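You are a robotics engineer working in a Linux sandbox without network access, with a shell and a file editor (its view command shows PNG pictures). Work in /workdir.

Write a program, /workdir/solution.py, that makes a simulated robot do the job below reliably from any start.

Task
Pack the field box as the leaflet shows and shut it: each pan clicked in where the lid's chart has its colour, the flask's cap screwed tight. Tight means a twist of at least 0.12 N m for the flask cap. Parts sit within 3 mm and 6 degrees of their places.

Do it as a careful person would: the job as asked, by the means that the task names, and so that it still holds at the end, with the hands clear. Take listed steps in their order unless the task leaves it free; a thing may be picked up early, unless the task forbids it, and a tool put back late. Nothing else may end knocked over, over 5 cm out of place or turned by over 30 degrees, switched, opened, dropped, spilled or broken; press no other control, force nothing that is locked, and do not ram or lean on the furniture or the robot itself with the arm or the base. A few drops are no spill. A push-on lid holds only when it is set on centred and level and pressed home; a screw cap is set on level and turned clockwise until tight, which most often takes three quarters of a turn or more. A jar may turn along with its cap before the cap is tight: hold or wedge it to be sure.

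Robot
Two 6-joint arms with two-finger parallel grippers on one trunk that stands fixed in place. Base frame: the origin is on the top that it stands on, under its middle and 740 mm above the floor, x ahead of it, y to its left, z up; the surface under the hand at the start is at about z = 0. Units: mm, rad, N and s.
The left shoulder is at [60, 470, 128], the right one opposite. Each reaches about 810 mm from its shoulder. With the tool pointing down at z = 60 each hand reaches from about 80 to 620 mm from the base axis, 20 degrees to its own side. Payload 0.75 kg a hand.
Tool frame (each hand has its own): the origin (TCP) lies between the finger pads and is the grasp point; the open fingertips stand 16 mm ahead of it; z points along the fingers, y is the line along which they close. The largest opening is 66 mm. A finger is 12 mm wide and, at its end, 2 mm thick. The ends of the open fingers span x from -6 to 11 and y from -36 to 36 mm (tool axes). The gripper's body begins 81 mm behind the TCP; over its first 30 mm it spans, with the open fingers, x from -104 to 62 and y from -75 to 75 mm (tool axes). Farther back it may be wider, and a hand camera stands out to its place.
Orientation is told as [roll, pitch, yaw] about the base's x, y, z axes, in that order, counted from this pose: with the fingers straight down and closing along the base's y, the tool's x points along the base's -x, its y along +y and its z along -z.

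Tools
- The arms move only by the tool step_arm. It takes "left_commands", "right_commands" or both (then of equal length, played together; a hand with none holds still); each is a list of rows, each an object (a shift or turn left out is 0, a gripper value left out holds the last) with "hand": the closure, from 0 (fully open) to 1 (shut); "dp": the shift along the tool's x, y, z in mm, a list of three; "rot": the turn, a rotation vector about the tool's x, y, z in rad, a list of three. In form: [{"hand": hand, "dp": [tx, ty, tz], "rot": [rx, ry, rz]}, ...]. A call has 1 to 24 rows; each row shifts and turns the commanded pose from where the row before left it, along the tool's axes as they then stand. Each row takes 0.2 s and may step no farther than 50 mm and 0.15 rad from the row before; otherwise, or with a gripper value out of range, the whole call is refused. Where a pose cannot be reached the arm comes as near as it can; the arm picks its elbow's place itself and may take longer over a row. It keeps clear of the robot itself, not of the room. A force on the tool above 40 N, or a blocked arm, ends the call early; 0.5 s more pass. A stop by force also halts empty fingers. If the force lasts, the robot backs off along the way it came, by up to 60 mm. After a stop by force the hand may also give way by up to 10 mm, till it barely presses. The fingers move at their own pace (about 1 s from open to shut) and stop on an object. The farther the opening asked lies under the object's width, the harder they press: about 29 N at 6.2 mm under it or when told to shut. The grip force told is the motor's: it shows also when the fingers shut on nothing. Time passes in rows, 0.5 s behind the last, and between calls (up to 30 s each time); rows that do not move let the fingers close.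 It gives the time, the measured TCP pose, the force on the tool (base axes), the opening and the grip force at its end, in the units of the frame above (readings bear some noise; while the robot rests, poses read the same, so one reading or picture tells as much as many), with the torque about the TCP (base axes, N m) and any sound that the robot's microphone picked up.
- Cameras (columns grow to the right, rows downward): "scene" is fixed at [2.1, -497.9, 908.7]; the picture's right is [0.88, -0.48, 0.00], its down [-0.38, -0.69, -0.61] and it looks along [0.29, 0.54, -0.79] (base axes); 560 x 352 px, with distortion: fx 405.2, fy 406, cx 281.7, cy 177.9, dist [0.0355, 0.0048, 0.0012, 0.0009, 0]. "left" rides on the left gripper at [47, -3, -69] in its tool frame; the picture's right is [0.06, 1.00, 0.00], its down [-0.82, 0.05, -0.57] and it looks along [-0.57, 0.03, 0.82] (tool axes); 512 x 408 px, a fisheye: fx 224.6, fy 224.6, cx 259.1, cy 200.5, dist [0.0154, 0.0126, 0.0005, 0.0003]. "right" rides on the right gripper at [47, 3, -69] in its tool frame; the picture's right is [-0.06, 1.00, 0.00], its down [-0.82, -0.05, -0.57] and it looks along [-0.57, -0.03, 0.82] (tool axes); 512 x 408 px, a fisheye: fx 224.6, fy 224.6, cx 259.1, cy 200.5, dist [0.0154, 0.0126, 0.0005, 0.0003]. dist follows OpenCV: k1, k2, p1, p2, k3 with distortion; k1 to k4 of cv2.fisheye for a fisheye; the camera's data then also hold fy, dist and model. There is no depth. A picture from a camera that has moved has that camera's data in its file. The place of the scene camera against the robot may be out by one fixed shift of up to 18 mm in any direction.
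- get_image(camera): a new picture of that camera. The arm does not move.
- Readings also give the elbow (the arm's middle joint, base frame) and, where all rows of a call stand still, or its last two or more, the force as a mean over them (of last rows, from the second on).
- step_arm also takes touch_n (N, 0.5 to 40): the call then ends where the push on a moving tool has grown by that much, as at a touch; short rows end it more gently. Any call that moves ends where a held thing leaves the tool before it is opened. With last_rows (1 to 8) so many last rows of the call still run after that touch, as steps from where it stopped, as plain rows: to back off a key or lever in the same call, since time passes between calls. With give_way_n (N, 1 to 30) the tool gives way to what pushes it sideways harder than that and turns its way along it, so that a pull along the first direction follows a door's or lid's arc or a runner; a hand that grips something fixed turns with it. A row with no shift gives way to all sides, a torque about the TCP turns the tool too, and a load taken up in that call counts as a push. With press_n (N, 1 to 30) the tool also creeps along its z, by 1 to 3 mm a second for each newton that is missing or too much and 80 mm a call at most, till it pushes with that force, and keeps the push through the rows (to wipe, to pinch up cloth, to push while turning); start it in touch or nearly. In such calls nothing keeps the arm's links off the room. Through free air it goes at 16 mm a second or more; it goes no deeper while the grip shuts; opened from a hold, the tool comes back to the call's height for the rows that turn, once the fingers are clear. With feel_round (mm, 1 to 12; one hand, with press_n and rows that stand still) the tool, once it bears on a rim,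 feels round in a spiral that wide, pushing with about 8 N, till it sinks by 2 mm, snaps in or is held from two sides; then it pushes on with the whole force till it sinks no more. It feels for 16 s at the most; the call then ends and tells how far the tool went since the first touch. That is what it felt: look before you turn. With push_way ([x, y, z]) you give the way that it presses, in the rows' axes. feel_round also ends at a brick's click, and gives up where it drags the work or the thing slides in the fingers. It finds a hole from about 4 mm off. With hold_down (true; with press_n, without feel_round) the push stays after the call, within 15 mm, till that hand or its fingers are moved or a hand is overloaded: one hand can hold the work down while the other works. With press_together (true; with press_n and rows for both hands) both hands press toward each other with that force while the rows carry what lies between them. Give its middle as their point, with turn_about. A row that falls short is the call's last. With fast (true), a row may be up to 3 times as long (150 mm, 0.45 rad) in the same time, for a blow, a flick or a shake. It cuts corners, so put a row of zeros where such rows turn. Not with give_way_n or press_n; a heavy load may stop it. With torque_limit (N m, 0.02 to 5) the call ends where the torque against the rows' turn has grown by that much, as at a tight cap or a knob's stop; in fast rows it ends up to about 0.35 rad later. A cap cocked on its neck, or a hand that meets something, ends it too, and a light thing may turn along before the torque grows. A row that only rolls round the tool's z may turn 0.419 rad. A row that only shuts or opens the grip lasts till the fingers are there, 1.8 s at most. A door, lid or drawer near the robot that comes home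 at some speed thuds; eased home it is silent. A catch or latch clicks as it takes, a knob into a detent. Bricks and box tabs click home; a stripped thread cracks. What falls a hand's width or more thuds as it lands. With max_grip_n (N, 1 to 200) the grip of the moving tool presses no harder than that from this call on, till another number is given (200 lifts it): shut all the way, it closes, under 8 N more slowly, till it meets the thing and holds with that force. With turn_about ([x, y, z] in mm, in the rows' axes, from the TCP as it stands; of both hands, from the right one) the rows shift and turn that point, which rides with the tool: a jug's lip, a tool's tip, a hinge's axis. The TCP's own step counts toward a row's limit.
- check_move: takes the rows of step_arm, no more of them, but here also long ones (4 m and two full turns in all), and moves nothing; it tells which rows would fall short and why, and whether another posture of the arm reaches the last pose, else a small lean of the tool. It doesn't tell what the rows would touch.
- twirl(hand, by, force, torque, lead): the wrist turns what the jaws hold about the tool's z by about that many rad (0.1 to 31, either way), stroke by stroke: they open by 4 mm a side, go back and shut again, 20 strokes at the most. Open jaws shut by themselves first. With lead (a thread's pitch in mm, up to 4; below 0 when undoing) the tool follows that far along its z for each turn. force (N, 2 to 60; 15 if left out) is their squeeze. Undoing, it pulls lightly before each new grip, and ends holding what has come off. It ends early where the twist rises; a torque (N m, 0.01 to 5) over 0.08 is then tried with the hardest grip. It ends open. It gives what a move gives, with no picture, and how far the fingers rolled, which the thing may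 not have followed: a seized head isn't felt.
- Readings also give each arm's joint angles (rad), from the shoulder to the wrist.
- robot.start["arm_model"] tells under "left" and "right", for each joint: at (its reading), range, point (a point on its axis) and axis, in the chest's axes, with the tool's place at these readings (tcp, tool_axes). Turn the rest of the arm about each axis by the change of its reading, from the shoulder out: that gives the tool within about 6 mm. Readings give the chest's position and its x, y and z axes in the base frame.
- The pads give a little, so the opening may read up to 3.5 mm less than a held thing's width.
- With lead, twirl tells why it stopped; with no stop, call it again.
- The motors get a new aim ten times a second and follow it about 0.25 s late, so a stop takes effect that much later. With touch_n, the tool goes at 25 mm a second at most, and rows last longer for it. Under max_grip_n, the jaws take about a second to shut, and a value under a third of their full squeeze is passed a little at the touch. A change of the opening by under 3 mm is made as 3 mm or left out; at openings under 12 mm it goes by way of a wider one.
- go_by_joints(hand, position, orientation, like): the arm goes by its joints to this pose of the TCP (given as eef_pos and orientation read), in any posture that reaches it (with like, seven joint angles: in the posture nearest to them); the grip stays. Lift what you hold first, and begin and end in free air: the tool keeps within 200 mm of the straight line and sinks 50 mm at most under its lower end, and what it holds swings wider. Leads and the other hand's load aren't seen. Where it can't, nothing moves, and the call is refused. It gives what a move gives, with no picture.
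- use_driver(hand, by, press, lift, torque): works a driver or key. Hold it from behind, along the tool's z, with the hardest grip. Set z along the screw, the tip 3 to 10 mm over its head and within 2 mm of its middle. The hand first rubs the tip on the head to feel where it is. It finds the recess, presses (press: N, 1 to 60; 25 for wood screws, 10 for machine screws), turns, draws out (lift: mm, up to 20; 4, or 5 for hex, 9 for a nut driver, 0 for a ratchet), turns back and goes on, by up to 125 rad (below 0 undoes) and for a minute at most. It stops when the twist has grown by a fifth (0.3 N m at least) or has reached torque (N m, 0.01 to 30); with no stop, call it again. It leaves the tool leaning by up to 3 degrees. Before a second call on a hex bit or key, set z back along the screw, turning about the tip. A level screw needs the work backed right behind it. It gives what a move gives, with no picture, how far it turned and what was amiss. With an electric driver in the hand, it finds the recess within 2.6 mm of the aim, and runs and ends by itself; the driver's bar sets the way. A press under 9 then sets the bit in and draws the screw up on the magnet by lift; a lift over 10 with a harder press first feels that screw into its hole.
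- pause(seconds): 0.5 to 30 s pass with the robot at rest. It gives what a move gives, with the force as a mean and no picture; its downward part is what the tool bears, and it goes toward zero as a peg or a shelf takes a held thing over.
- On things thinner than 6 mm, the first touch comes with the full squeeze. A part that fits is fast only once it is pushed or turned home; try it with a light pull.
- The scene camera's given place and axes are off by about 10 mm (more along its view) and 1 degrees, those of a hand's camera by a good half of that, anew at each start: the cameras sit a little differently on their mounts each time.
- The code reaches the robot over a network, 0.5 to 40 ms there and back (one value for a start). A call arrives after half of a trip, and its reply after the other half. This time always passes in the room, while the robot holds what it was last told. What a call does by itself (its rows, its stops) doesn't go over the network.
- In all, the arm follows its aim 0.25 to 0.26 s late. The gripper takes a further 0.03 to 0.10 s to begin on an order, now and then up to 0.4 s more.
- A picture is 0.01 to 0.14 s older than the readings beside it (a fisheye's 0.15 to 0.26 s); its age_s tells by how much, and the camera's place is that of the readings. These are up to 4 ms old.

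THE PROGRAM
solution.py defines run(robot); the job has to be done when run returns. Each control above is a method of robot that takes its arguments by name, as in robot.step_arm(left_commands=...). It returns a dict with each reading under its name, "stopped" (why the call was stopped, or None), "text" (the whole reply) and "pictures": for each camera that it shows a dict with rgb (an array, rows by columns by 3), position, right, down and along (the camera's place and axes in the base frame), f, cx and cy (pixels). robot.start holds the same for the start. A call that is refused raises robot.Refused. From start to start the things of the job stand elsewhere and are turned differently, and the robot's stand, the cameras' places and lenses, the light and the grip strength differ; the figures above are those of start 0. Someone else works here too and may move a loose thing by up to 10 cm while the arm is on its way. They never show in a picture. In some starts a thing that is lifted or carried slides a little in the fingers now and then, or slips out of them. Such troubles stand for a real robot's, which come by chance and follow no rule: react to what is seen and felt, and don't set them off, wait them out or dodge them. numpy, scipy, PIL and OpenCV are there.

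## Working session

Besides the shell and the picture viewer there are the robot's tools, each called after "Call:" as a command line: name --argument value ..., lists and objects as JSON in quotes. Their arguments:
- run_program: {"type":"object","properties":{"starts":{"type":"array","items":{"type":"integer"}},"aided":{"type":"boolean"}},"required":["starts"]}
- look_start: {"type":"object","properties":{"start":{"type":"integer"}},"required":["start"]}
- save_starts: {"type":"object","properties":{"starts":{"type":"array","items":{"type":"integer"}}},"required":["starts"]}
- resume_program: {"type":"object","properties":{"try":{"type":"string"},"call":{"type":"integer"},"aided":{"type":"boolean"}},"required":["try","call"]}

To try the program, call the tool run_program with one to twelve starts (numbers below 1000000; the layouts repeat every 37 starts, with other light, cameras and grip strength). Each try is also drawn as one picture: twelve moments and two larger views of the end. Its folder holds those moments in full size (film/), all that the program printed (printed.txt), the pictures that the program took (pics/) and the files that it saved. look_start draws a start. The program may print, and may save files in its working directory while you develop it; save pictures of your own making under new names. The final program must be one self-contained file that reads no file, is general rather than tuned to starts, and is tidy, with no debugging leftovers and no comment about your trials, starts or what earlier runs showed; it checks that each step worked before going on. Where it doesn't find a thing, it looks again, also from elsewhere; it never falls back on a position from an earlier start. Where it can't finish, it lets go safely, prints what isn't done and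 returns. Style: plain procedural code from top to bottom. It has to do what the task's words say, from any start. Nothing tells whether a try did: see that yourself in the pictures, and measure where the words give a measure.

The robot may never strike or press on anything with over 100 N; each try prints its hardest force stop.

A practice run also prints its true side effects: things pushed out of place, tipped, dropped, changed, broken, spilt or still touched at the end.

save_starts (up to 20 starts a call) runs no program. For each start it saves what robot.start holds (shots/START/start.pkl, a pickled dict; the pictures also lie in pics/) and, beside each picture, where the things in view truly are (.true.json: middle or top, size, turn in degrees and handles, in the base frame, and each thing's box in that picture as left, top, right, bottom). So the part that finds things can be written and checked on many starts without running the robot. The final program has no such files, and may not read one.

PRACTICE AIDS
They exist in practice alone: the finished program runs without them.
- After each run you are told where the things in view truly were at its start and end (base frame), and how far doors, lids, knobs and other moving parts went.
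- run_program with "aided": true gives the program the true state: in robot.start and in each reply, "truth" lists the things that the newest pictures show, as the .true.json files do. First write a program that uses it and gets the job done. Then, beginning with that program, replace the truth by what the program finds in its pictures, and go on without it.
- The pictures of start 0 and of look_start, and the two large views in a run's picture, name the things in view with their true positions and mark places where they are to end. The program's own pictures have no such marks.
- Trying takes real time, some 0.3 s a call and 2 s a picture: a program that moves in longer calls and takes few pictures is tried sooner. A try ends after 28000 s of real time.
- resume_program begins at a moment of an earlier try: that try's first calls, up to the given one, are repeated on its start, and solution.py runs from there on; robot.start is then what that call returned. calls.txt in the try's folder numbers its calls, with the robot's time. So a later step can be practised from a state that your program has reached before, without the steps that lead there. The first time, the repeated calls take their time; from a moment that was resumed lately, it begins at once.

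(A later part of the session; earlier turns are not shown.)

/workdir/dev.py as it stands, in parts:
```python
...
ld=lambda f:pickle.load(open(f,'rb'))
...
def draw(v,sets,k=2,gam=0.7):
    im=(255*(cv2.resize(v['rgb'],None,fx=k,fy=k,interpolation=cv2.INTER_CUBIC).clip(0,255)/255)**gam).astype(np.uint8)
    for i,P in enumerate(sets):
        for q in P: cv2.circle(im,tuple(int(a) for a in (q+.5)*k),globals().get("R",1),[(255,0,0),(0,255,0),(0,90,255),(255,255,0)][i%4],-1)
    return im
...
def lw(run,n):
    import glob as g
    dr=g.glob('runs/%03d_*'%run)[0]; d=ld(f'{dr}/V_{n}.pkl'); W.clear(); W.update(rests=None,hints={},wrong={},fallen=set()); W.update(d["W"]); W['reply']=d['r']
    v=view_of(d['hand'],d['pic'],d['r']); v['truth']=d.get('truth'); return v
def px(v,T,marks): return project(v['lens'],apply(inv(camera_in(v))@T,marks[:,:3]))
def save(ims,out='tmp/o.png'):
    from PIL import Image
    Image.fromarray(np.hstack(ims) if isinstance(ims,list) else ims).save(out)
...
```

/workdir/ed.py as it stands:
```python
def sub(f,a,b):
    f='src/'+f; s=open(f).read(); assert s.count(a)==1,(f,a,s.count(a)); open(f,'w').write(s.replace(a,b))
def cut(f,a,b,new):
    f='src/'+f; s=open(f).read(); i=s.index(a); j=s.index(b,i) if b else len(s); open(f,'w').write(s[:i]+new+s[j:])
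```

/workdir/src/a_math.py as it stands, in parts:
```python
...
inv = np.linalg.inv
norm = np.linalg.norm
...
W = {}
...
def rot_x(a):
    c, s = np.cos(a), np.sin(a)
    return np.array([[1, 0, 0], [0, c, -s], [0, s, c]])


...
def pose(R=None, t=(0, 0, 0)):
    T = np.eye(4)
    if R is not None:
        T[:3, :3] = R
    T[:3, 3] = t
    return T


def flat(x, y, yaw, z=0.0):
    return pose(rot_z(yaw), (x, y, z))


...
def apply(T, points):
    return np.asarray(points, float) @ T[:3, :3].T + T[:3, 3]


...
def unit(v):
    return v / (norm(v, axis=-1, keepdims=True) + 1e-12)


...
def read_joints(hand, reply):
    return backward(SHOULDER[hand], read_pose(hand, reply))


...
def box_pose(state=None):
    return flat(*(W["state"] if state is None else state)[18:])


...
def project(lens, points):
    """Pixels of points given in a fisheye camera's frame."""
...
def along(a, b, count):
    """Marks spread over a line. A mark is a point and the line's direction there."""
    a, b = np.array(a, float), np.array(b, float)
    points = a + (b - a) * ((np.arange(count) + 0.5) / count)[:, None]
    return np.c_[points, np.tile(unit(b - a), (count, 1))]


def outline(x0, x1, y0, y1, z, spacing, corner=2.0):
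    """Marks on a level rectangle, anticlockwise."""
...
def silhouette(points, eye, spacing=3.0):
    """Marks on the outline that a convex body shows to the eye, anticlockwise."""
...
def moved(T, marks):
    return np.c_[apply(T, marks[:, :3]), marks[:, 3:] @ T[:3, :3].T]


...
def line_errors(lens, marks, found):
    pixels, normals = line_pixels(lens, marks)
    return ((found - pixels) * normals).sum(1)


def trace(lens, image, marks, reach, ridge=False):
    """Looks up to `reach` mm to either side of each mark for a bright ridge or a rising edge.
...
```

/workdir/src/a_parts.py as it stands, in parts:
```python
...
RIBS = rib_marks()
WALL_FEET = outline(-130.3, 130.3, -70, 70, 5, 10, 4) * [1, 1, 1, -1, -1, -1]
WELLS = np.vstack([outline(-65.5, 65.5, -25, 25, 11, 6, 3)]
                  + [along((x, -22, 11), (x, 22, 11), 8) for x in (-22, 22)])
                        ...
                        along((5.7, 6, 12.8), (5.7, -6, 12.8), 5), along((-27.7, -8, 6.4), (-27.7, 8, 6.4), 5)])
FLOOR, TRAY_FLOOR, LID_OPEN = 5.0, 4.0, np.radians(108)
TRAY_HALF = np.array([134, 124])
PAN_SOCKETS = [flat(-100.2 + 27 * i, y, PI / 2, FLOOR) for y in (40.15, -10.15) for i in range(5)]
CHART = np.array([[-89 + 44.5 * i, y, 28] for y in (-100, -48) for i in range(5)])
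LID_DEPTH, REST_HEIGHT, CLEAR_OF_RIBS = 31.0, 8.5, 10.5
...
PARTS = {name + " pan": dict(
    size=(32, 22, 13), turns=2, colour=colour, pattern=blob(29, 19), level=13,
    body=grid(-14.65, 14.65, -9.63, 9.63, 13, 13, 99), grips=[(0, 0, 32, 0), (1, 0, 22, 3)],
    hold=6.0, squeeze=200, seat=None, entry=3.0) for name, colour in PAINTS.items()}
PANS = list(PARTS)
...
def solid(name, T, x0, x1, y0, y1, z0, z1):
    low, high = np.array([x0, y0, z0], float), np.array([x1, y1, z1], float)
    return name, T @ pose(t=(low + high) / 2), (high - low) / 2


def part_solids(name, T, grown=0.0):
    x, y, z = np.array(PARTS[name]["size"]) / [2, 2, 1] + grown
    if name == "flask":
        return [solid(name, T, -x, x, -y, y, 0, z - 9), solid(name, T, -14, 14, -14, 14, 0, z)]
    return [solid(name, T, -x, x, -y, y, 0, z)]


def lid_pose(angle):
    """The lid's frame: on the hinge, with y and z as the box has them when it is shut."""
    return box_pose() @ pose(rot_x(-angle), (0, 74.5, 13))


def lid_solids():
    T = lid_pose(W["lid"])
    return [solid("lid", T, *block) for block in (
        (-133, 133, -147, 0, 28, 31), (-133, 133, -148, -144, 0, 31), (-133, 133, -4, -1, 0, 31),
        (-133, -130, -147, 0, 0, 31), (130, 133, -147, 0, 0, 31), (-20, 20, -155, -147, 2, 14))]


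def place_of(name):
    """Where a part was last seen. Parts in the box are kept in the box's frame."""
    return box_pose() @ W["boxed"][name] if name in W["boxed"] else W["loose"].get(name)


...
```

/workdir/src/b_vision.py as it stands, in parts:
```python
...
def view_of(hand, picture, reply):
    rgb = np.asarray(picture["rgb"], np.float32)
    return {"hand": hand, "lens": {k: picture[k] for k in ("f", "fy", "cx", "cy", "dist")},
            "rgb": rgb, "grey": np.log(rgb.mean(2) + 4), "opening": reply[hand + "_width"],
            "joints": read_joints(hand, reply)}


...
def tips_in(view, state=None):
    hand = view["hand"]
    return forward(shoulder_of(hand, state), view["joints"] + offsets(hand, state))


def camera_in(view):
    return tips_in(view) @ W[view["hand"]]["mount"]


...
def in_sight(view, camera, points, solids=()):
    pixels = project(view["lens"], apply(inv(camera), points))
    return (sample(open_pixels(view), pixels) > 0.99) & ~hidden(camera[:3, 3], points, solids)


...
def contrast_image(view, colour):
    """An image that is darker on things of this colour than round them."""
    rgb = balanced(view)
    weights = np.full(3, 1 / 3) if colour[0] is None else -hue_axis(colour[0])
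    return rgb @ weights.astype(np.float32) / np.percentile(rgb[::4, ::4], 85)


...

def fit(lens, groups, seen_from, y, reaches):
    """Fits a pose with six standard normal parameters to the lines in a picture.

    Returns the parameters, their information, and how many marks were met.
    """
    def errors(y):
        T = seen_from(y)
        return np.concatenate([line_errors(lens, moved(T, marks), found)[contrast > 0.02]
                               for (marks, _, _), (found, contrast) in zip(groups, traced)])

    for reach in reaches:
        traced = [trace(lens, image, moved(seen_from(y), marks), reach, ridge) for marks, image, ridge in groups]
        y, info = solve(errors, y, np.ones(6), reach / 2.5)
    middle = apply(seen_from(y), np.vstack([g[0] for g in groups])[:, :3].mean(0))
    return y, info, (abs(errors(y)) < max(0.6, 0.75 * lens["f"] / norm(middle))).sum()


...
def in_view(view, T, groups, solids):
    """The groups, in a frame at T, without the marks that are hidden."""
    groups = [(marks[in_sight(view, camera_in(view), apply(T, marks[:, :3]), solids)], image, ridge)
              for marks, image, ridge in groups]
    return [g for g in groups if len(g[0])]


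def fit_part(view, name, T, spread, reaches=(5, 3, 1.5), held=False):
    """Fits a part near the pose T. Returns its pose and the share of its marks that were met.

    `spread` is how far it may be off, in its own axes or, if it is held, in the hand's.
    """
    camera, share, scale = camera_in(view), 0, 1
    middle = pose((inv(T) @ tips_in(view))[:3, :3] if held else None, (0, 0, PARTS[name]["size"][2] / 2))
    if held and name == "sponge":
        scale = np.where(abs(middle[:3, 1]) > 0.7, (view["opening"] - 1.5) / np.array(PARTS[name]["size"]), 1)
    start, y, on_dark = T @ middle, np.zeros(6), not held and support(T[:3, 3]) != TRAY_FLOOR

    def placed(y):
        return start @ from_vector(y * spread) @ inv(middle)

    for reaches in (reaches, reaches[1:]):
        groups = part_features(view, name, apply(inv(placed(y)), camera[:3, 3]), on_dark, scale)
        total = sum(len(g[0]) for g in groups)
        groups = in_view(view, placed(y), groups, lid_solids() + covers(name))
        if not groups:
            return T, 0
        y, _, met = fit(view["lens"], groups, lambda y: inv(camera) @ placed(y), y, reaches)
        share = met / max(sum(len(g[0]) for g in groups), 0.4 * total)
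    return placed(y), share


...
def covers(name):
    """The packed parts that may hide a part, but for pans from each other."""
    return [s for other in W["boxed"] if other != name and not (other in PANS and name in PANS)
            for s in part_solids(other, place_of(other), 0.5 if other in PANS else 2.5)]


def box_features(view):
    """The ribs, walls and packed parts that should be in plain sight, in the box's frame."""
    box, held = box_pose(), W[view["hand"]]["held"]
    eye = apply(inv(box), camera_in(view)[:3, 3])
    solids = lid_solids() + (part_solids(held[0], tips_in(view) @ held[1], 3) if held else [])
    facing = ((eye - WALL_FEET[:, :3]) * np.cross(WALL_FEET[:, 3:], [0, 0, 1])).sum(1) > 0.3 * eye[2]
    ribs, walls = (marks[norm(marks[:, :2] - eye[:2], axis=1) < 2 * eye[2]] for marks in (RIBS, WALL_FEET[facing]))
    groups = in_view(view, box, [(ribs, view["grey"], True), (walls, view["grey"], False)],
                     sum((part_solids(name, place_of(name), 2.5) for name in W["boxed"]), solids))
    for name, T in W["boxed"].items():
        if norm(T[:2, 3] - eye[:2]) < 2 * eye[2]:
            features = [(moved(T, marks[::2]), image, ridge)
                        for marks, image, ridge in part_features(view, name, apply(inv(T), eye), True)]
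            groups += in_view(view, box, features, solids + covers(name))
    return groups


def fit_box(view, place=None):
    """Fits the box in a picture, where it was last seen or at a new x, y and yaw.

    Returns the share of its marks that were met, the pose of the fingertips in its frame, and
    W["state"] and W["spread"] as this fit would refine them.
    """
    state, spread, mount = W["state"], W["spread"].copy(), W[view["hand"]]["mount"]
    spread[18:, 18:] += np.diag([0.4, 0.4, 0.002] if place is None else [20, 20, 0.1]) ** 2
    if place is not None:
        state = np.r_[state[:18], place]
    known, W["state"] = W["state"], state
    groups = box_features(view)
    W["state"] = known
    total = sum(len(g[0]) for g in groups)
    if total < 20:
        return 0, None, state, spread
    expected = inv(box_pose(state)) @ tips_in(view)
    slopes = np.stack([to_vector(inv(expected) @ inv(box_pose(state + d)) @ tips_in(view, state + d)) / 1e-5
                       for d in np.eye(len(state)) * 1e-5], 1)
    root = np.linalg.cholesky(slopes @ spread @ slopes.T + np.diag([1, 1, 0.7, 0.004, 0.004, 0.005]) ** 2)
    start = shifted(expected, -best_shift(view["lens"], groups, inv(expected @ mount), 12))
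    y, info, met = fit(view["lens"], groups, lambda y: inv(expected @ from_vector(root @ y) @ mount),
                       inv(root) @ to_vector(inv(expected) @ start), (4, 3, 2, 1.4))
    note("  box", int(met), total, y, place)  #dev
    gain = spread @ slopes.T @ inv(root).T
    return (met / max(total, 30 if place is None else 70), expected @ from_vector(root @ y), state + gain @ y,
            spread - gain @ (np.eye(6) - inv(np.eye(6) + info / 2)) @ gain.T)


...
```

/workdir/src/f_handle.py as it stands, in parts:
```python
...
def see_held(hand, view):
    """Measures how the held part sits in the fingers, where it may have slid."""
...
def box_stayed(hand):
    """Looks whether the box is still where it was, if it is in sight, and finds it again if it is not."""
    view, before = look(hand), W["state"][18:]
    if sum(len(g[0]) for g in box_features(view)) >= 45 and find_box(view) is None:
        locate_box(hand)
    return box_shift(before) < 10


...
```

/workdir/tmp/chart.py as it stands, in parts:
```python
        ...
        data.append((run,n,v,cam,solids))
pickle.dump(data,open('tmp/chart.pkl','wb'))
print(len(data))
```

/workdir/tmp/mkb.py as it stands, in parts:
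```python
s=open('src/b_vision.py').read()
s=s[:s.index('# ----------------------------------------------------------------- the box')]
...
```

View /workdir/tmp/o.png

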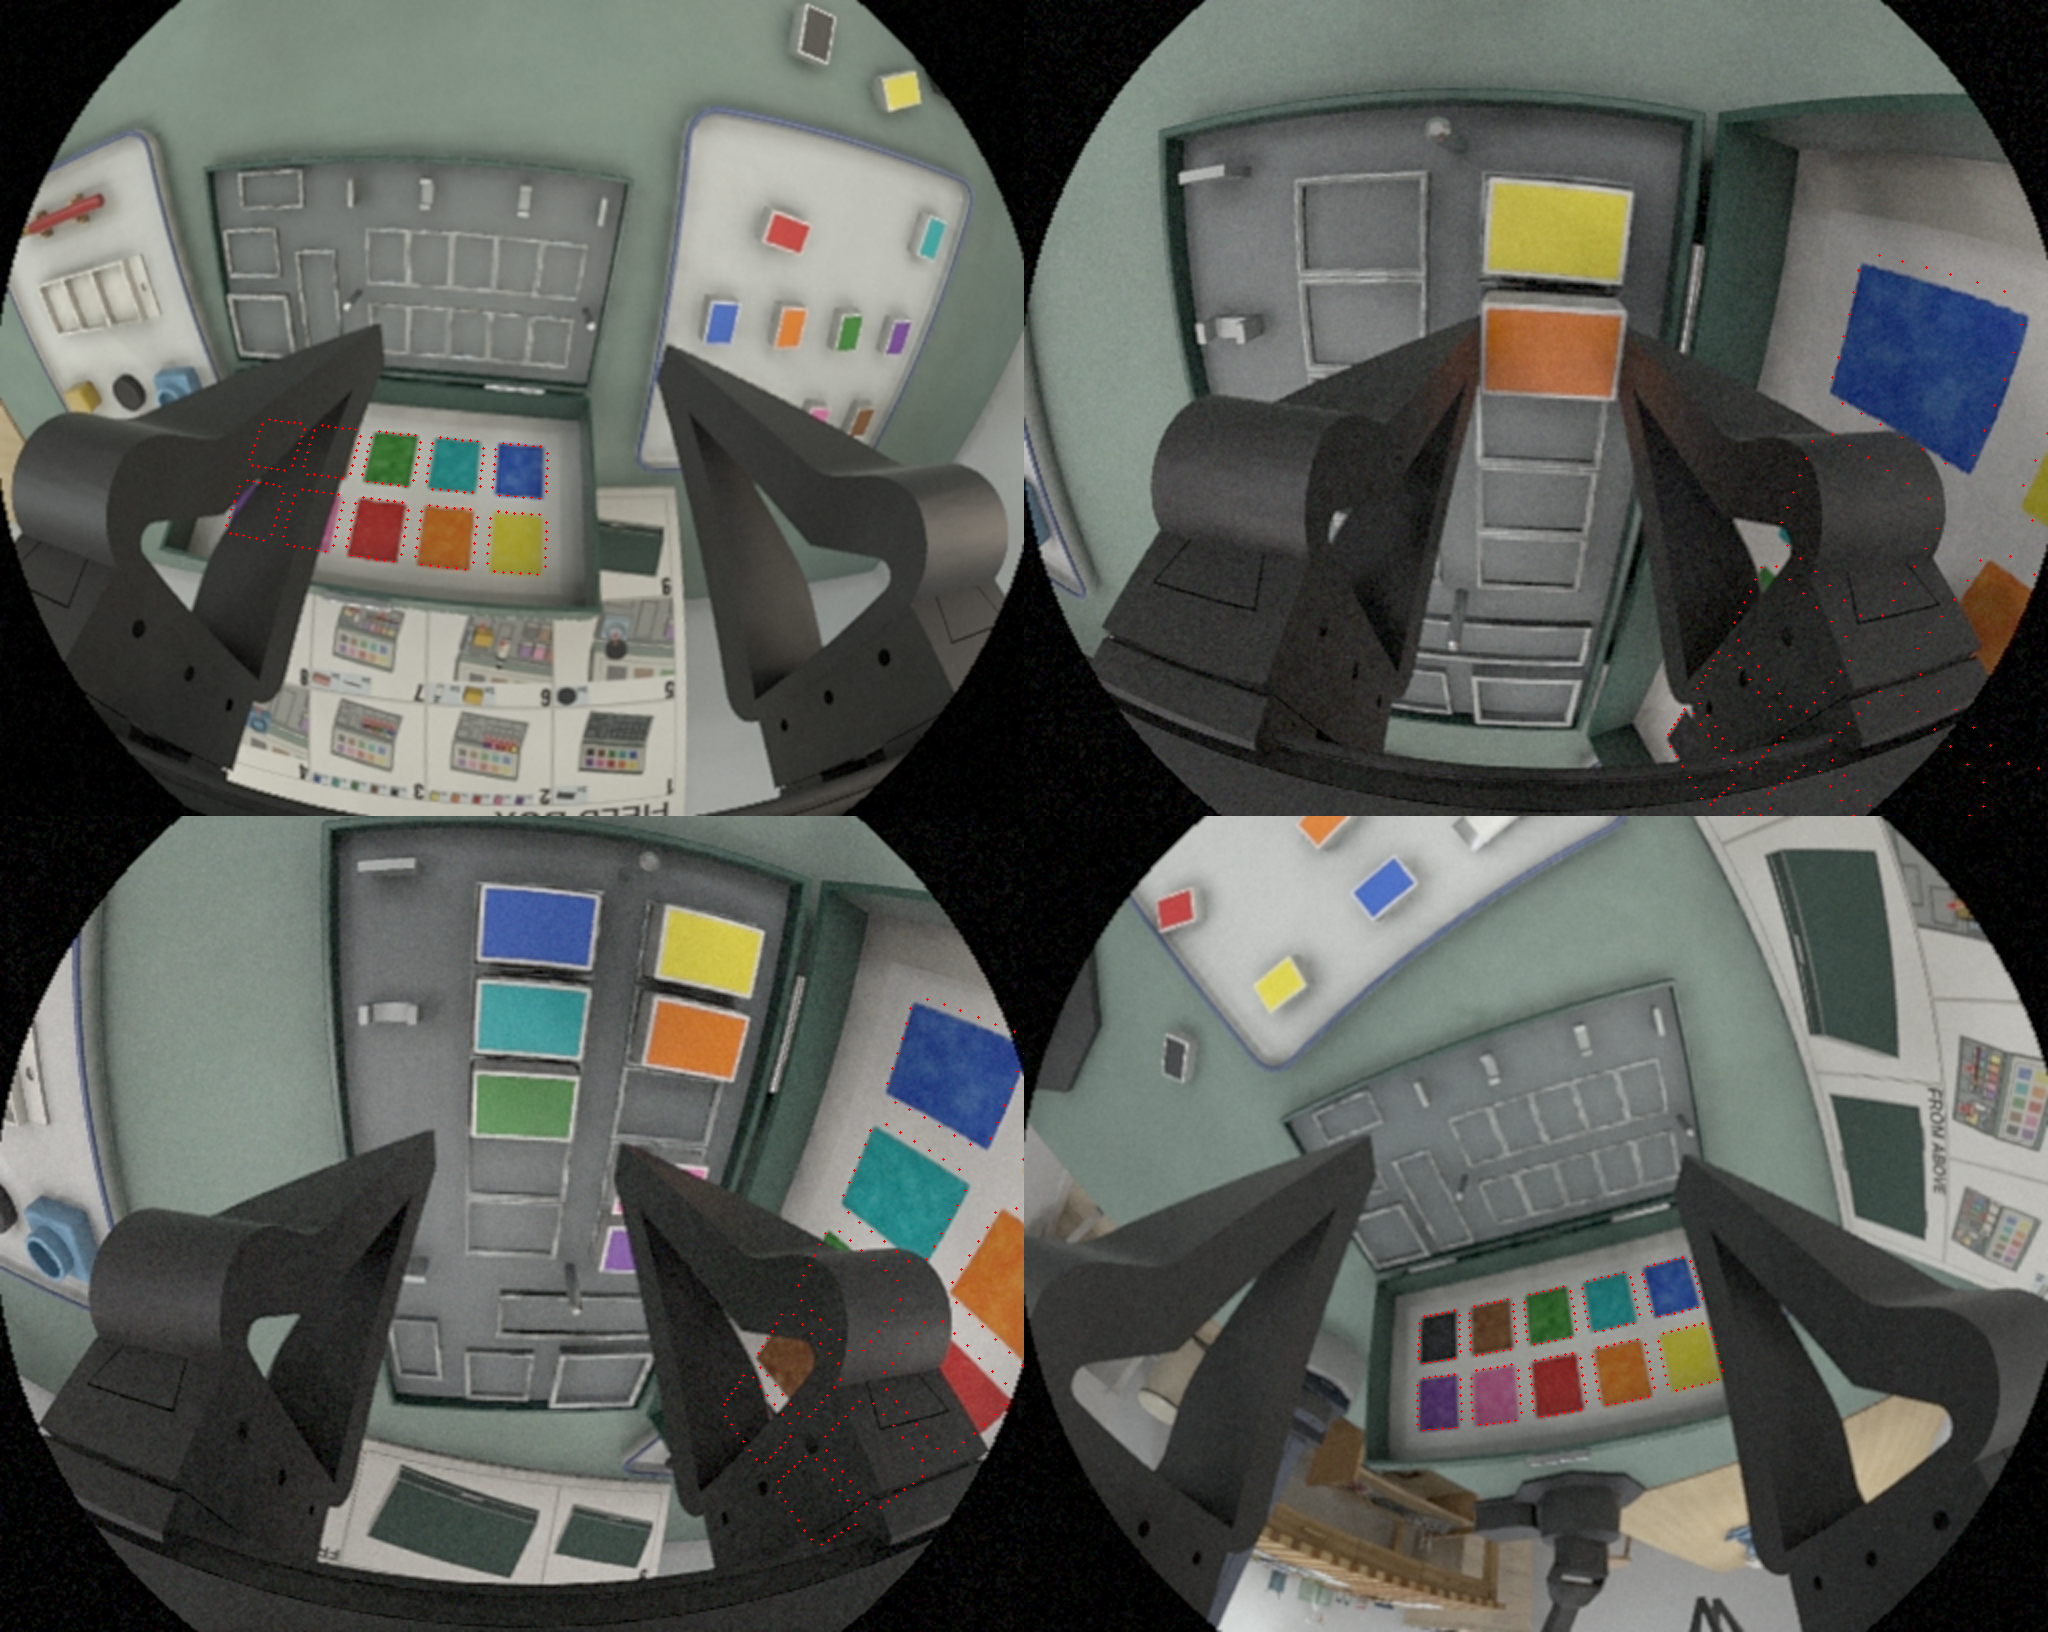

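```bash
cd /workdir && cat > tmp/a.py <<'E'
exec(open('dev.py').read())
from scipy.optimize import least_squares
data=ld('tmp/chart.pkl')
runs=[32,33,34,35]
def marks(p):
    x0,pitch,hw,y1,y2,hh,z=p[:7]
    m=[]
    for y in (y1,y2):
        for i in range(5):
            x=x0+pitch*i
            c=np.array([[x-hw,y-hh,z],[x-hw,y+hh,z],[x+hw,y+hh,z],[x+hw,y-hh,z]])
            for a,b in zip(c,np.roll(c,-1,0)):
                d=unit(b-a)*3
                m.append(along(a+d,b-d,4))
    return np.vstack(m)
def L(p,run): return pose(rot_x(-p[7+runs.index(run)]),(0,74.5,13))
p=np.r_[-89,44.5,17,-100,-48,20,28,[LID_OPEN]*4]
for run,n,v,cam,solids in data:
    rgb=(v['rgb']+3); v['pale']=np.log(cv2.GaussianBlur(rgb,(0,0),0.5).min(2)+4)
for reach in (4,2.5,1.5):
    obs=[]
    for run,n,v,cam,solids in data:
        m=moved(L(p,run),marks(p))
        T=L(p,run)
        walls=[solid("lid",T,*b) for b in ((-133,133,-148,-144,0,31),(-133,133,-4,-1,0,31),(-133,-130,-147,0,0,31),(130,133,-147,0,0,31))]
        ok=in_sight(v,cam,m[:,:3],solids+walls)
        if ok.sum()<8: continue
        f,c=trace(v['lens'],v['pale'],moved(inv(cam),m[ok]),reach)
        good=c>0.08
        obs.append((run,n,v,cam,np.where(ok)[0][good],f[good],ok.sum()))
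    def res(p,each=False):
        M=marks(p); out=[]
        for run,n,v,cam,idx,f,_ in obs:
            m=moved(inv(cam)@L(p,run),M[idx])
            out.append(line_errors(v['lens'],m,f)*norm(m[:,:3],axis=1)/v['lens']['f'])
        return out if each else np.concatenate(out)
    r=least_squares(res,p,loss='soft_l1',f_scale=0.5,x_scale=[1,1,1,1,1,1,1,.01,.01,.01,.01]); p=r.x
    print(p[:7],np.degrees(p[7:]),np.median(abs(r.fun)),len(r.fun),sum(o[-1] for o in obs))
for o,e in list(zip(obs,res(p,1)))[::6]: print(o[0],o[1],len(e),o[-1],np.median(abs(e)).round(2))
E
python3 tmp/a.py
```

```text
[ -88.46   44.18   15.44 -101.35  -48.78   19.46   27.07] [107.46 107.77 107.38 107.35] 0.2900712257333005 5078 5111
[ -88.46   44.18   15.44 -101.35  -48.77   19.45   27.09] [107.43 107.76 107.36 107.33] 0.29036868811289074 5029 5056
[ -88.46   44.18   15.44 -101.35  -48.76   19.45   27.09] [107.43 107.76 107.36 107.32] 0.28629752786853135 5020 5057
32 5 96 96 0.17
32 29 40 40 0.33
32 62 115 115 0.16
32 149 40 40 0.26
33 17 16 16 0.33
33 71 112 112 0.33
33 131 138 138 0.21
33 173 63 63 0.45
33 200 101 101 0.15
33 275 8 8 0.52
34 23 26 29 0.73
34 59 25 25 0.51
35 5 48 48 0.13
35 44 8 8 0.72
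35 71 10 10 0.43
35 137 14 14 0.1
35 203 26 26 0.45
```

```bash
cd /workdir && cat > tmp/e.py <<'E'
from ed import *
sub('a_parts.py','5.0, 4.0, np.radians(108)','5.0, 4.0, np.radians(107.4)')
sub('a_parts.py','CHART = np.array([[-89 + 44.5 * i, y, 28] for y in (-100, -48) for i in range(5)])',
'''CHART = np.array([[-88.4 + 44.2 * i, y, 27.1] for y in (-101.35, -48.75) for i in range(5)])
PATCHES = np.vstack([outline(x - 15.45, x + 15.45, y - 19.45, y + 19.45, z, 16) for x, y, z in CHART]) * [1, 1, 1, -1, -1, -1]''')
sub('b_vision.py','''"rgb": rgb, "grey": np.log(rgb.mean(2) + 4), "opening": reply[hand + "_width"],
            "joints": read_joints(hand, reply)}''','''"rgb": rgb, "grey": np.log(rgb.mean(2) + 4), "pale": np.log(rgb.min(2) + 25),
            "opening": reply[hand + "_width"], "joints": read_joints(hand, reply)}''')
sub('b_vision.py','''"""The ribs, walls and packed parts that should be in plain sight, in the box's frame."""''','''"""The ribs, walls, chart and packed parts that should be in plain sight, in the box's frame."""''')
sub('b_vision.py','''    groups = in_view(view, box, [(ribs, view["grey"], True), (walls, view["grey"], False)],
''','''    chart = moved(inv(box) @ lid_pose(W["lid"]), PATCHES)
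    groups = in_view(view, box, [(ribs, view["grey"], True), (walls, view["grey"], False), (chart, view["pale"], False)],
''')
sub('a_parts.py','(-133, 133, -147, 0, 28, 31)','(-133, 133, -147, 0, 28, 31)')
E
python3 tmp/e.py
cat > tmp/a.py <<'E'
exec(open('dev.py').read())
note=lambda *a:None
def tr(v,name):
    b=[x for x in v['truth'] if x['name']=='field box']; t=[x for x in v['truth'] if name in x['name']]
    if not(b and t): return None
    return apply(inv(flat(*b[0]['centre'][:2],np.radians(b[0]['yaw']))),t[0]['centre'])
for run,ns in ((35,[229,233,247,248,249,250,251,254,257,265,266,267,268,270,273]),(34,range(215,232)),(33,range(280,330)),(32,range(200,330))):
  for n in ns:
    try: v=lw(run,n)
    except Exception: continue
    h=v['hand']
    if not W[h]['held'] or W[h]['held'][0]!='insert' or tips_in(v)[2,3]>100: continue
    W['lid']=LID_OPEN
    see_held(h,v)
    tot=sum(len(g[0]) for g in box_features(v))
    s,tp,st,sp=fit_box(v)
    if tp is None: print(run,n,tot); continue
    W['state']=st
    s,tp,st,sp=fit_box(v)
    c=apply(tp@W[h]['held'][1],[0,0,5.5])
    print(run,n,tot,round(s,2),c,tr(v,'insert'), c-tr(v,'insert') if tr(v,'insert') is not None else None, W[h]['held'][1][:3,3])
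E
python3 tmp/a.py
```

```text
35 229 37 0.89 [-49.16  12.12  83.32] [-48.71  11.79  83.  ] [-0.44  0.33  0.32] [-15.4   -0.09  15.35]
35 233 25 0.73 [-46.29  12.12  78.27] [-45.81  12.57  78.  ] [-0.47 -0.45  0.27] [-15.1   -0.08  15.06]
35 247 47 0.89 [-47.98  12.61  80.57] [-49.94  12.5   80.  ] [1.96 0.1  0.57] [3.67 0.07 2.04]
35 248 38 0.87 [-47.59  15.06  41.25] [-50.71  15.4   41.  ] [ 3.12 -0.34  0.25] [3.58 0.08 2.23]
35 249 48 0.92 [-47.44  14.93  36.4 ] [-50.71  15.4   37.  ] [ 3.27 -0.46 -0.6 ] [3.47 0.14 2.29]
35 250 38 0.92 [-47.03  15.05  40.28] [-50.71  15.4   41.  ] [ 3.68 -0.35 -0.72] [3.48 0.14 2.28]
35 251 49 0.88 [-49.07  15.12  36.53] [-51.68  15.14  37.  ] [ 2.61 -0.02 -0.47] [3.49 0.1  2.24]
35 254 38 0.92 [-49.74  14.87  38.78] [-52.9   15.85  39.  ] [ 3.16 -0.97 -0.22] [3.39 0.04 2.14]
35 257 50 0.9 [-50.4   16.51  36.64] [-52.2   17.07  37.  ] [ 1.79 -0.56 -0.36] [3.36 0.11 2.13]
35 265 51 0.9 [-41.66  14.27  79.33] [-42.21  14.57  79.  ] [ 0.55 -0.3   0.33] [33.13  0.02  3.12]
35 266 48 0.91 [-46.74  14.52  40.37] [-48.52  14.95  41.  ] [ 1.78 -0.44 -0.63] [33.08  0.09  3.54]
35 267 57 0.93 [-48.11  15.5   35.13] [-47.82  16.18  36.  ] [-0.3  -0.67 -0.87] [33.16  0.11  3.07]
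35 268 52 0.9 [-47.07  17.06  42.12] [-48.07  17.14  43.  ] [ 1.   -0.08 -0.88] [33.21  0.09  3.06]
35 270 52 0.94 [-49.62  16.55  42.33] [-51.23  17.33  44.  ] [ 1.61 -0.78 -1.67] [33.22  0.13  2.65]
35 273 69 0.94 [-47.89  15.81  24.77] [-46.85  16.43  25.  ] [-1.04 -0.63 -0.23] [33.21  0.11  2.67]
```

```bash
cd /workdir && cat > tmp/a.py <<'E'
exec(open('dev.py').read())
ims=[]
for n in (248,266):
    v=lw(35,n); h=v['hand']; W['lid']=LID_OPEN
    see_held(h,v)
    s,tp,st,sp=fit_box(v); W['state']=st
    s,tp,st,sp=fit_box(v)
    box=tips_in(v)@inv(tp)
    g=box_features(v)
    T=tips_in(v)@W[h]['held'][1]
    print([t for t in v['truth'] if t['name'] in('field box',) or 'insert' in t['name'] or 'brush' in t['name']])
    im=draw(v,[px(v,box,np.vstack([x[0] for x in g])),px(v,T,WELLS),px(v,box,np.vstack([moved(X,outline(-14.65,14.65,-9.63,9.63,13,3)) for X in PAN_SOCKETS]))],k=3)
    ims.append(im[:950,:1400])
save(np.vstack(ims))
E
python3 tmp/a.py
```

```text
held 0.9354838709677419 [ 0.09  0.01 -0.18 -0.02 -0.35 -0.11]
  box 33 38 [-0.91  0.38  0.36  0.09  0.02 -0.78] None
  box 33 38 [-0.43  0.18  0.37  0.1   0.03 -0.46] None
[{'name': 'field box', 'centre': [307.0, 105.0, 16.0], 'size': [266.0, 146.0, 31.0], 'yaw': 165.0, 'tilt': 0, 'foot_top_z': [0.0, 31.0]}, {'name': 'pocket brush', 'centre': [366.0, 143.0, 15.0], 'size': [135.0, 11.0, 11.0], 'yaw': 165.0, 'tilt': 39, 'foot_top_z': [8.0, 23.0]}, {'name': 'mixing insert', 'centre': [352.0, 77.0, 41.0], 'size': [162.0, 52.0, 11.0], 'yaw': 165.0, 'tilt': 1, 'foot_top_z': [35.0, 48.0]}]
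held 0.8431372549019608 [ 0.06  0.07 -0.42  0.   -0.28 -0.04]
  box 45 48 [-0.6   0.56 -0.05  0.15  0.91 -1.22] None
  box 43 47 [-0.03  0.14 -0.09 -0.04  0.52 -0.16] None
[{'name': 'field box', 'centre': [307.0, 105.0, 16.0], 'size': [266.0, 146.0, 31.0], 'yaw': 165.0, 'tilt': 0, 'foot_top_z': [0.0, 31.0]}, {'name': 'pocket brush', 'centre': [366.0, 143.0, 15.0], 'size': [135.0, 11.0, 11.0], 'yaw': 165.0, 'tilt': 39, 'foot_top_z': [8.0, 23.0]}, {'name': 'mixing insert', 'centre': [350.0, 78.0, 41.0], 'size': [162.0, 52.0, 11.0], 'yaw': 165.0, 'tilt': 1, 'foot_top_z': [34.0, 47.0]}]
```

View /workdir/tmp/o.png

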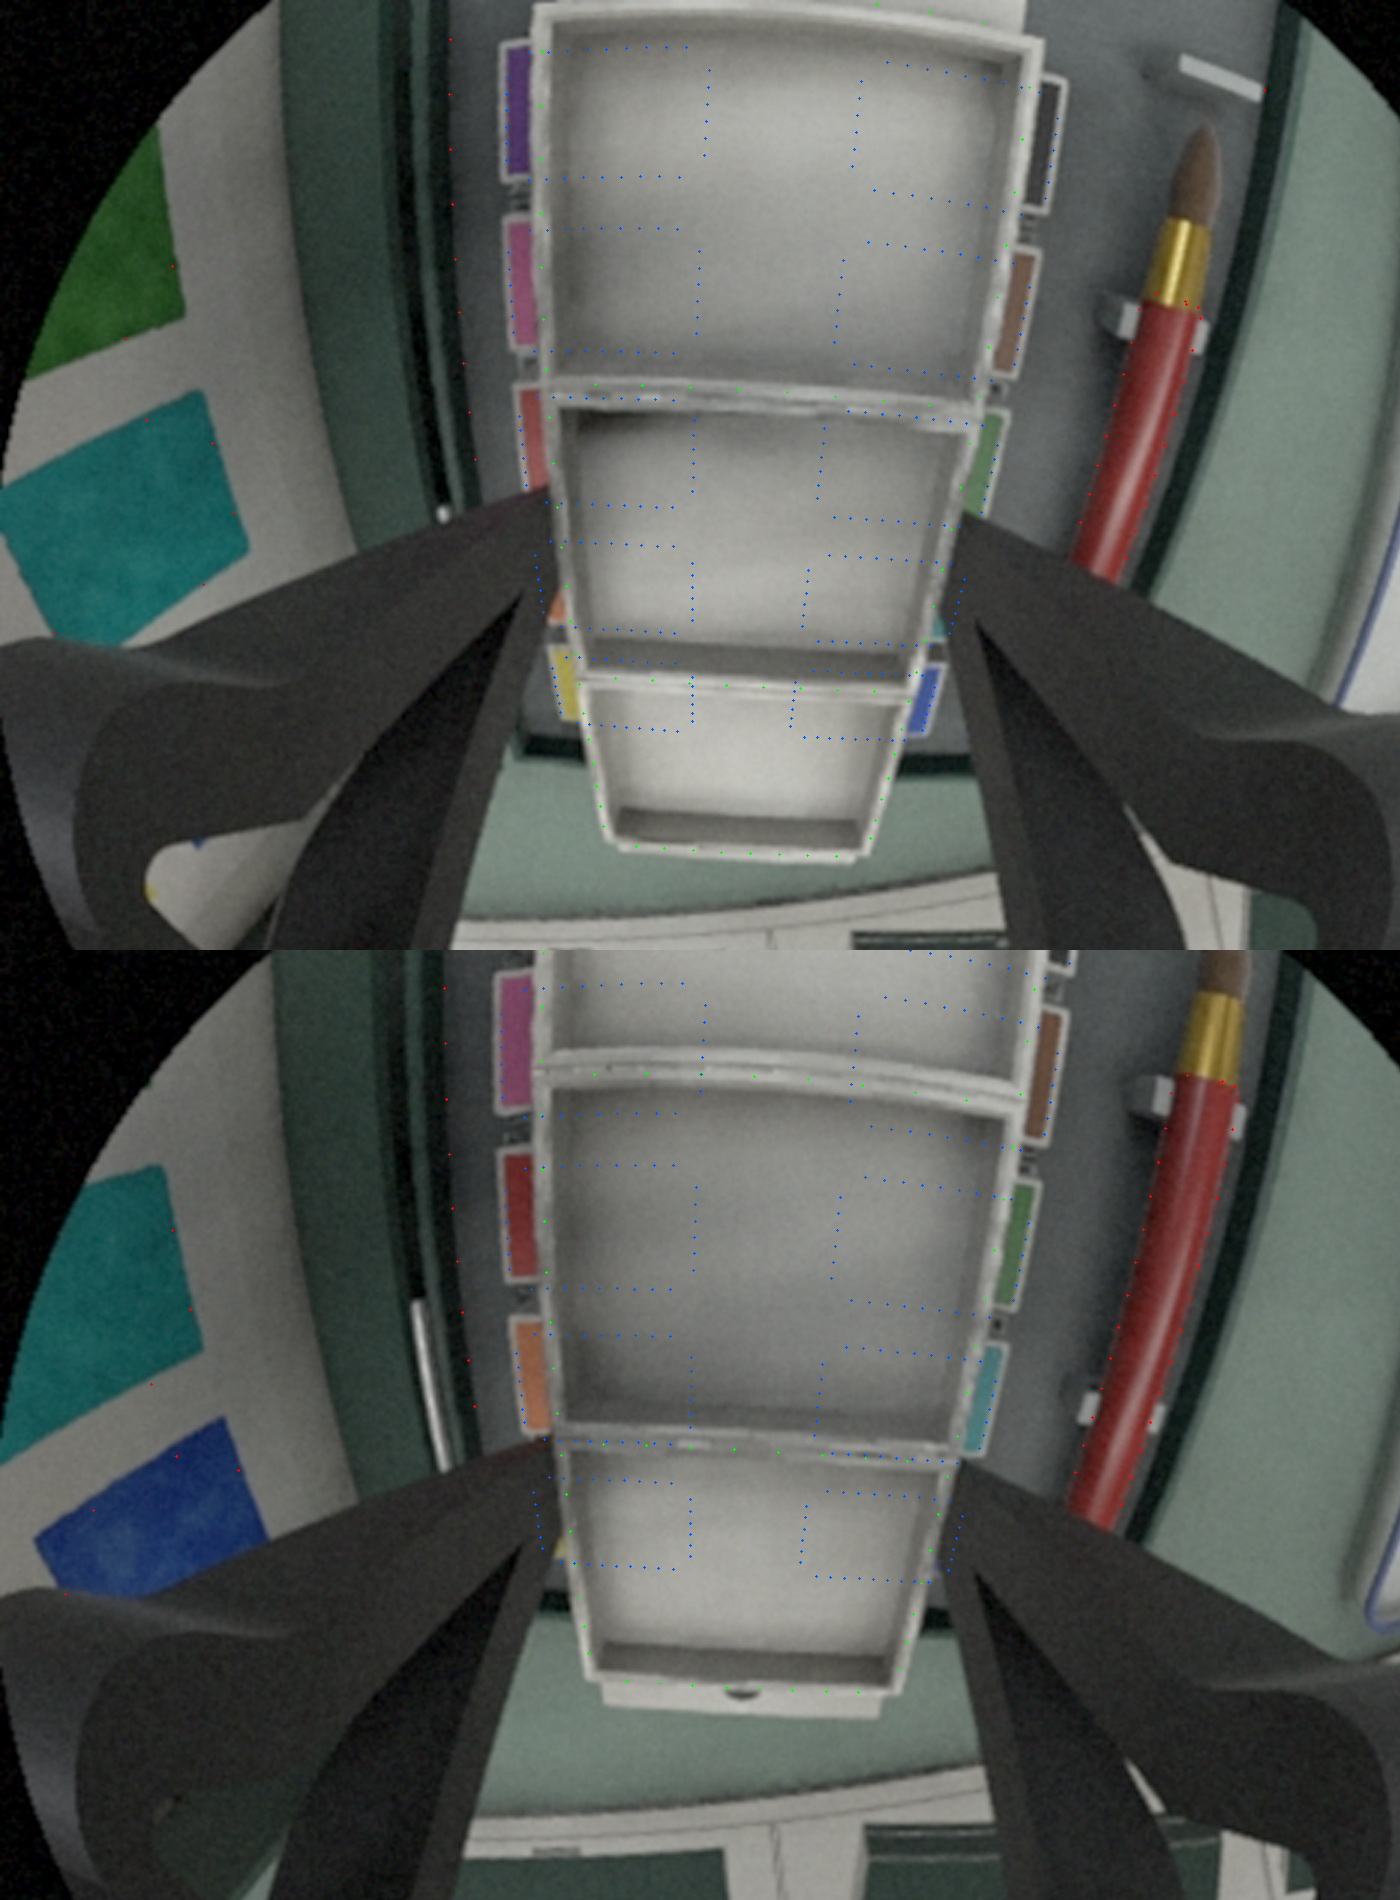

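```bash
cd /workdir && cat > tmp/e.py <<'E'
from ed import *
sub('a_parts.py','y - 19.45, y + 19.45, z, 16) for x, y, z in CHART]) * [1, 1, 1, -1, -1, -1]','y - 19.45, y + 19.45, z, 7) for x, y, z in CHART]) * [1, 1, 1, -1, -1, -1]')
cut('b_vision.py','def box_features','def fit_box','''def box_features(view):
    """The ribs, walls, chart and packed parts that should be in plain sight, in the box's frame."""
    box, held = box_pose(), W[view["hand"]]["held"]
    eye = apply(inv(box), camera_in(view)[:3, 3])
    solids = lid_solids() + (part_solids(held[0], tips_in(view) @ held[1], 1.5) if held else [])
    facing = ((eye - WALL_FEET[:, :3]) * np.cross(WALL_FEET[:, 3:], [0, 0, 1])).sum(1) > 0.3 * eye[2]
    ribs, walls = (marks[norm(marks[:, :2] - eye[:2], axis=1) < 2 * eye[2]] for marks in (RIBS, WALL_FEET[facing]))
    groups = in_view(view, box, [(ribs, view["grey"], True), (walls, view["grey"], False)],
                     sum((part_solids(name, place_of(name), 2.5) for name in W["boxed"]), solids))
    others = in_view(view, box, [(moved(inv(box) @ lid_pose(W["lid"]), PATCHES), view["pale"], False)], solids)
    for name, T in W["boxed"].items():
        if "body" in PARTS[name] and norm(T[:2, 3] - eye[:2]) < 2 * eye[2]:
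            marks = silhouette(apply(T, PARTS[name]["body"]), eye, 2 if name in PANS else 6)
            others += in_view(view, box, [(marks, contrast_image(view, PARTS[name]["colour"]), False)], solids + covers(name))
    every = 1 + count_of(others) // 120
    return groups + [(marks[::every], image, ridge) for marks, image, ridge in others]


''')
sub('b_vision.py','def fit(lens','''def count_of(groups):
    return sum(len(marks) for marks, _, _ in groups)


def fit(lens''')
sub('b_vision.py','''        total = sum(len(g[0]) for g in groups)
        groups = in_view''','''        total = count_of(groups)
        groups = in_view''')
sub('b_vision.py','met / max(sum(len(g[0]) for g in groups), 0.4 * total)','met / max(count_of(groups), 0.4 * total)')
sub('b_vision.py','total = sum(len(g[0]) for g in groups)','total = count_of(groups)')
sub('f_handle.py','sum(len(g[0]) for g in box_features(view))','count_of(box_features(view))')
E
python3 tmp/e.py
cat > tmp/ins.py <<'E'
exec(open('dev.py').read())
note=lambda *a:None
def tr(v,name):
    b=[x for x in v['truth'] if x['name']=='field box']; t=[x for x in v['truth'] if name in x['name']]
    if not(b and t): return None
    return apply(inv(flat(*b[0]['centre'][:2],np.radians(b[0]['yaw']))),t[0]['centre'])
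for run in (35,34,33,32):
  for n in range(150,400):
    try: v=lw(run,n)
    except Exception: continue
    h=v['hand']
    if not W[h]['held'] or W[h]['held'][0]!='insert' or tips_in(v)[2,3]>100 or norm(tips_in(v)[:2,3]-box_pose()[:2,3])>120: continue
    W['lid']=LID_OPEN
    see_held(h,v)
    tot=sum(len(g[0]) for g in box_features(v))
    s,tp,st,sp=fit_box(v)
    if tp is None: print(run,n,tot); continue
    W['state']=st
    s,tp,st,sp=fit_box(v)
    c=apply(tp@W[h]['held'][1],[0,0,5.5])
    print(run,n,tot,round(s,2),c,tr(v,'insert'), c-tr(v,'insert') if tr(v,'insert') is not None else None, W[h]['held'][1][:3,3])
E
python3 tmp/ins.py
```

```text
35 229 99 0.95 [-49.25  12.11  83.2 ] [-48.71  11.79  83.  ] [-0.54  0.32  0.2 ] [-15.4   -0.09  15.35]
35 233 87 0.94 [-46.45  12.29  78.31] [-45.81  12.57  78.  ] [-0.64 -0.29  0.31] [-15.1   -0.08  15.06]
35 237 85 0.93 [-46.19  11.49  77.62] [-45.56  11.6   78.  ] [-0.64 -0.12 -0.38] [-15.04  -0.07  15.05]
35 241 84 0.94 [-47.02  11.31  76.12] [-46.52  11.35  76.  ] [-0.5  -0.03  0.12] [-14.97  -0.07  15.06]
35 247 68 0.88 [-47.76  12.57  80.58] [-49.94  12.5   80.  ] [2.18 0.07 0.58] [3.67 0.07 2.04]
35 248 123 0.95 [-49.09  15.2   41.68] [-50.71  15.4   41.  ] [ 1.62 -0.2   0.68] [3.58 0.08 2.23]
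35 249 73 0.97 [-49.21  15.23  36.7 ] [-50.71  15.4   37.  ] [ 1.5  -0.16 -0.3 ] [3.47 0.14 2.29]
35 250 122 0.95 [-49.04  15.39  40.66] [-50.71  15.4   41.  ] [ 1.67 -0.01 -0.34] [3.48 0.14 2.28]
35 251 73 0.97 [-50.07  15.36  36.71] [-51.68  15.14  37.  ] [ 1.61  0.22 -0.29] [3.49 0.1  2.24]
35 252 91 0.96 [-50.81  16.65  41.36] [-52.2   17.07  41.  ] [ 1.38 -0.42  0.36] [3.57 0.05 2.15]
35 253 75 0.99 [-51.35  14.76  36.71] [-52.65  14.88  37.  ] [ 1.3  -0.12 -0.29] [3.39 0.05 2.14]
35 254 73 0.97 [-51.78  15.31  39.14] [-52.9   15.85  39.  ] [ 1.12 -0.54  0.14] [3.39 0.04 2.14]
35 255 74 0.97 [-49.93  15.84  36.76] [-50.97  16.36  37.  ] [ 1.04 -0.52 -0.24] [3.42 0.08 2.12]
35 256 108 0.95 [-49.99  16.13  39.98] [-51.94  16.11  41.  ] [ 1.95  0.03 -1.02] [3.4  0.09 2.15]
35 257 73 0.97 [-51.02  16.62  36.68] [-52.2   17.07  37.  ] [ 1.18 -0.46 -0.32] [3.36 0.11 2.13]
35 258 120 0.98 [-51.23  16.94  40.4 ] [-52.2   17.07  40.  ] [ 0.97 -0.13  0.4 ] [3.35 0.11 2.1 ]
35 259 73 0.97 [-48.84  15.12  36.72] [-50.71  15.4   37.  ] [ 1.87 -0.28 -0.28] [3.44 0.11 2.09]
35 260 114 0.96 [-49.49  15.69  41.07] [-50.97  16.36  41.  ] [ 1.48 -0.67  0.07] [3.41 0.11 2.11]
35 261 74 0.96 [-50.61  15.69  36.68] [-51.94  16.11  37.  ] [ 1.33 -0.41 -0.32] [3.42 0.13 2.08]
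35 265 74 0.88 [-42.54  14.28  79.36] [-42.21  14.57  79.  ] [-0.33 -0.3   0.36] [33.13  0.02  3.12]
35 266 120 0.97 [-48.98  14.39  40.47] [-48.52  14.95  41.  ] [-0.45 -0.56 -0.53] [33.08  0.09  3.54]
35 267 124 0.98 [-48.35  15.47  35.25] [-47.82  16.18  36.  ] [-0.54 -0.7  -0.75] [33.16  0.11  3.07]
35 268 94 0.95 [-48.9   16.94  42.35] [-48.07  17.14  43.  ] [-0.83 -0.2  -0.65] [33.21  0.09  3.06]
35 269 126 0.98 [-49.78  15.17  36.33] [-49.75  15.66  37.  ] [-0.04 -0.49 -0.67] [33.2   0.14  2.68]
35 270 96 0.96 [-51.53  16.6   42.55] [-51.23  17.33  44.  ] [-0.3  -0.73 -1.45] [33.22  0.13  2.65]
35 271 124 0.97 [-50.42  15.16  36.3 ] [-49.75  15.66  37.  ] [-0.67 -0.5  -0.7 ] [33.21  0.13  2.61]
35 272 97 0.97 [-52.23  16.48  43.3 ] [-51.94  16.11  43.  ] [-0.29  0.37  0.3 ] [33.29 -0.01  2.29]
35 273 79 0.97 [-47.91  15.8   24.75] [-46.85  16.43  25.  ] [-1.06 -0.63 -0.25] [33.21  0.11  2.67]
33 274 81 0.84 [-44.74  14.47  82.55] [-44.44  15.3   83.  ] [-0.3  -0.83 -0.45] [ 2.39 -0.16  1.45]
33 275 86 0.94 [-46.8   14.88  41.94] [-45.38  15.63  42.  ] [-1.41 -0.75 -0.06] [ 2.41 -0.09  0.44]
33 276 110 0.94 [-44.75  15.4   26.69] [-45.06  16.57  27.  ] [ 0.31 -1.17 -0.31] [ 0.83 -0.09  1.19]
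32 178 98 0.88 [-44.87  11.16  80.8 ] [-45.33  11.19  81.  ] [ 0.46 -0.03 -0.2 ] [25.57 -0.19  5.57]
32 179 111 0.85 [-46.47  15.23  43.13] [-47.12  14.32  43.  ] [0.64 0.91 0.13] [25.54 -0.21  5.62]
32 180 116 0.86 [-46.23  15.96  26.23] [-47.05  15.32  27.  ] [ 0.81  0.64 -0.77] [25.63 -0.16  5.25]
```

```bash
cd /workdir && cat > tmp/a.py <<'E'
exec(open('dev.py').read())
note=lambda *a:None
rows=[]
for run,n in ((35,229),(35,248),(35,266),(33,275),(32,179)):
    v=lw(run,n); h=v['hand']
    see_held(h,v)
    T=tips_in(v)@W[h]['held'][1]
    # rectified view at z=11
    x=np.arange(-95,95,0.125); y=np.arange(-32,32,0.25)
    P=np.stack(np.broadcast_arrays(x[None],y[:,None],11.),-1)
    im=cv2.remap(v['rgb'],project(v['lens'],apply(inv(camera_in(v))@T,P)).astype(np.float32),None,cv2.INTER_CUBIC).clip(0,255).astype(np.uint8)
    for a in (-65.5,-22,22,65.5): im[::4,int((a+95)*8)]=(255,0,0)
    for a in (-25,25): im[int((a+32)*4),::4]=(255,0,0)
    rows.append(im); print(apply(inv(T),camera_in(v)[:3,3]))
save(np.vstack(rows))
E
python3 tmp/a.py
```

```text
[104.23  -0.04  52.8 ]
[-44.31  -0.53  84.99]
[-17.3   -0.56  85.56]
[ 34.12 -11.2   81.95]
[ 7.21  0.1  94.72]
```

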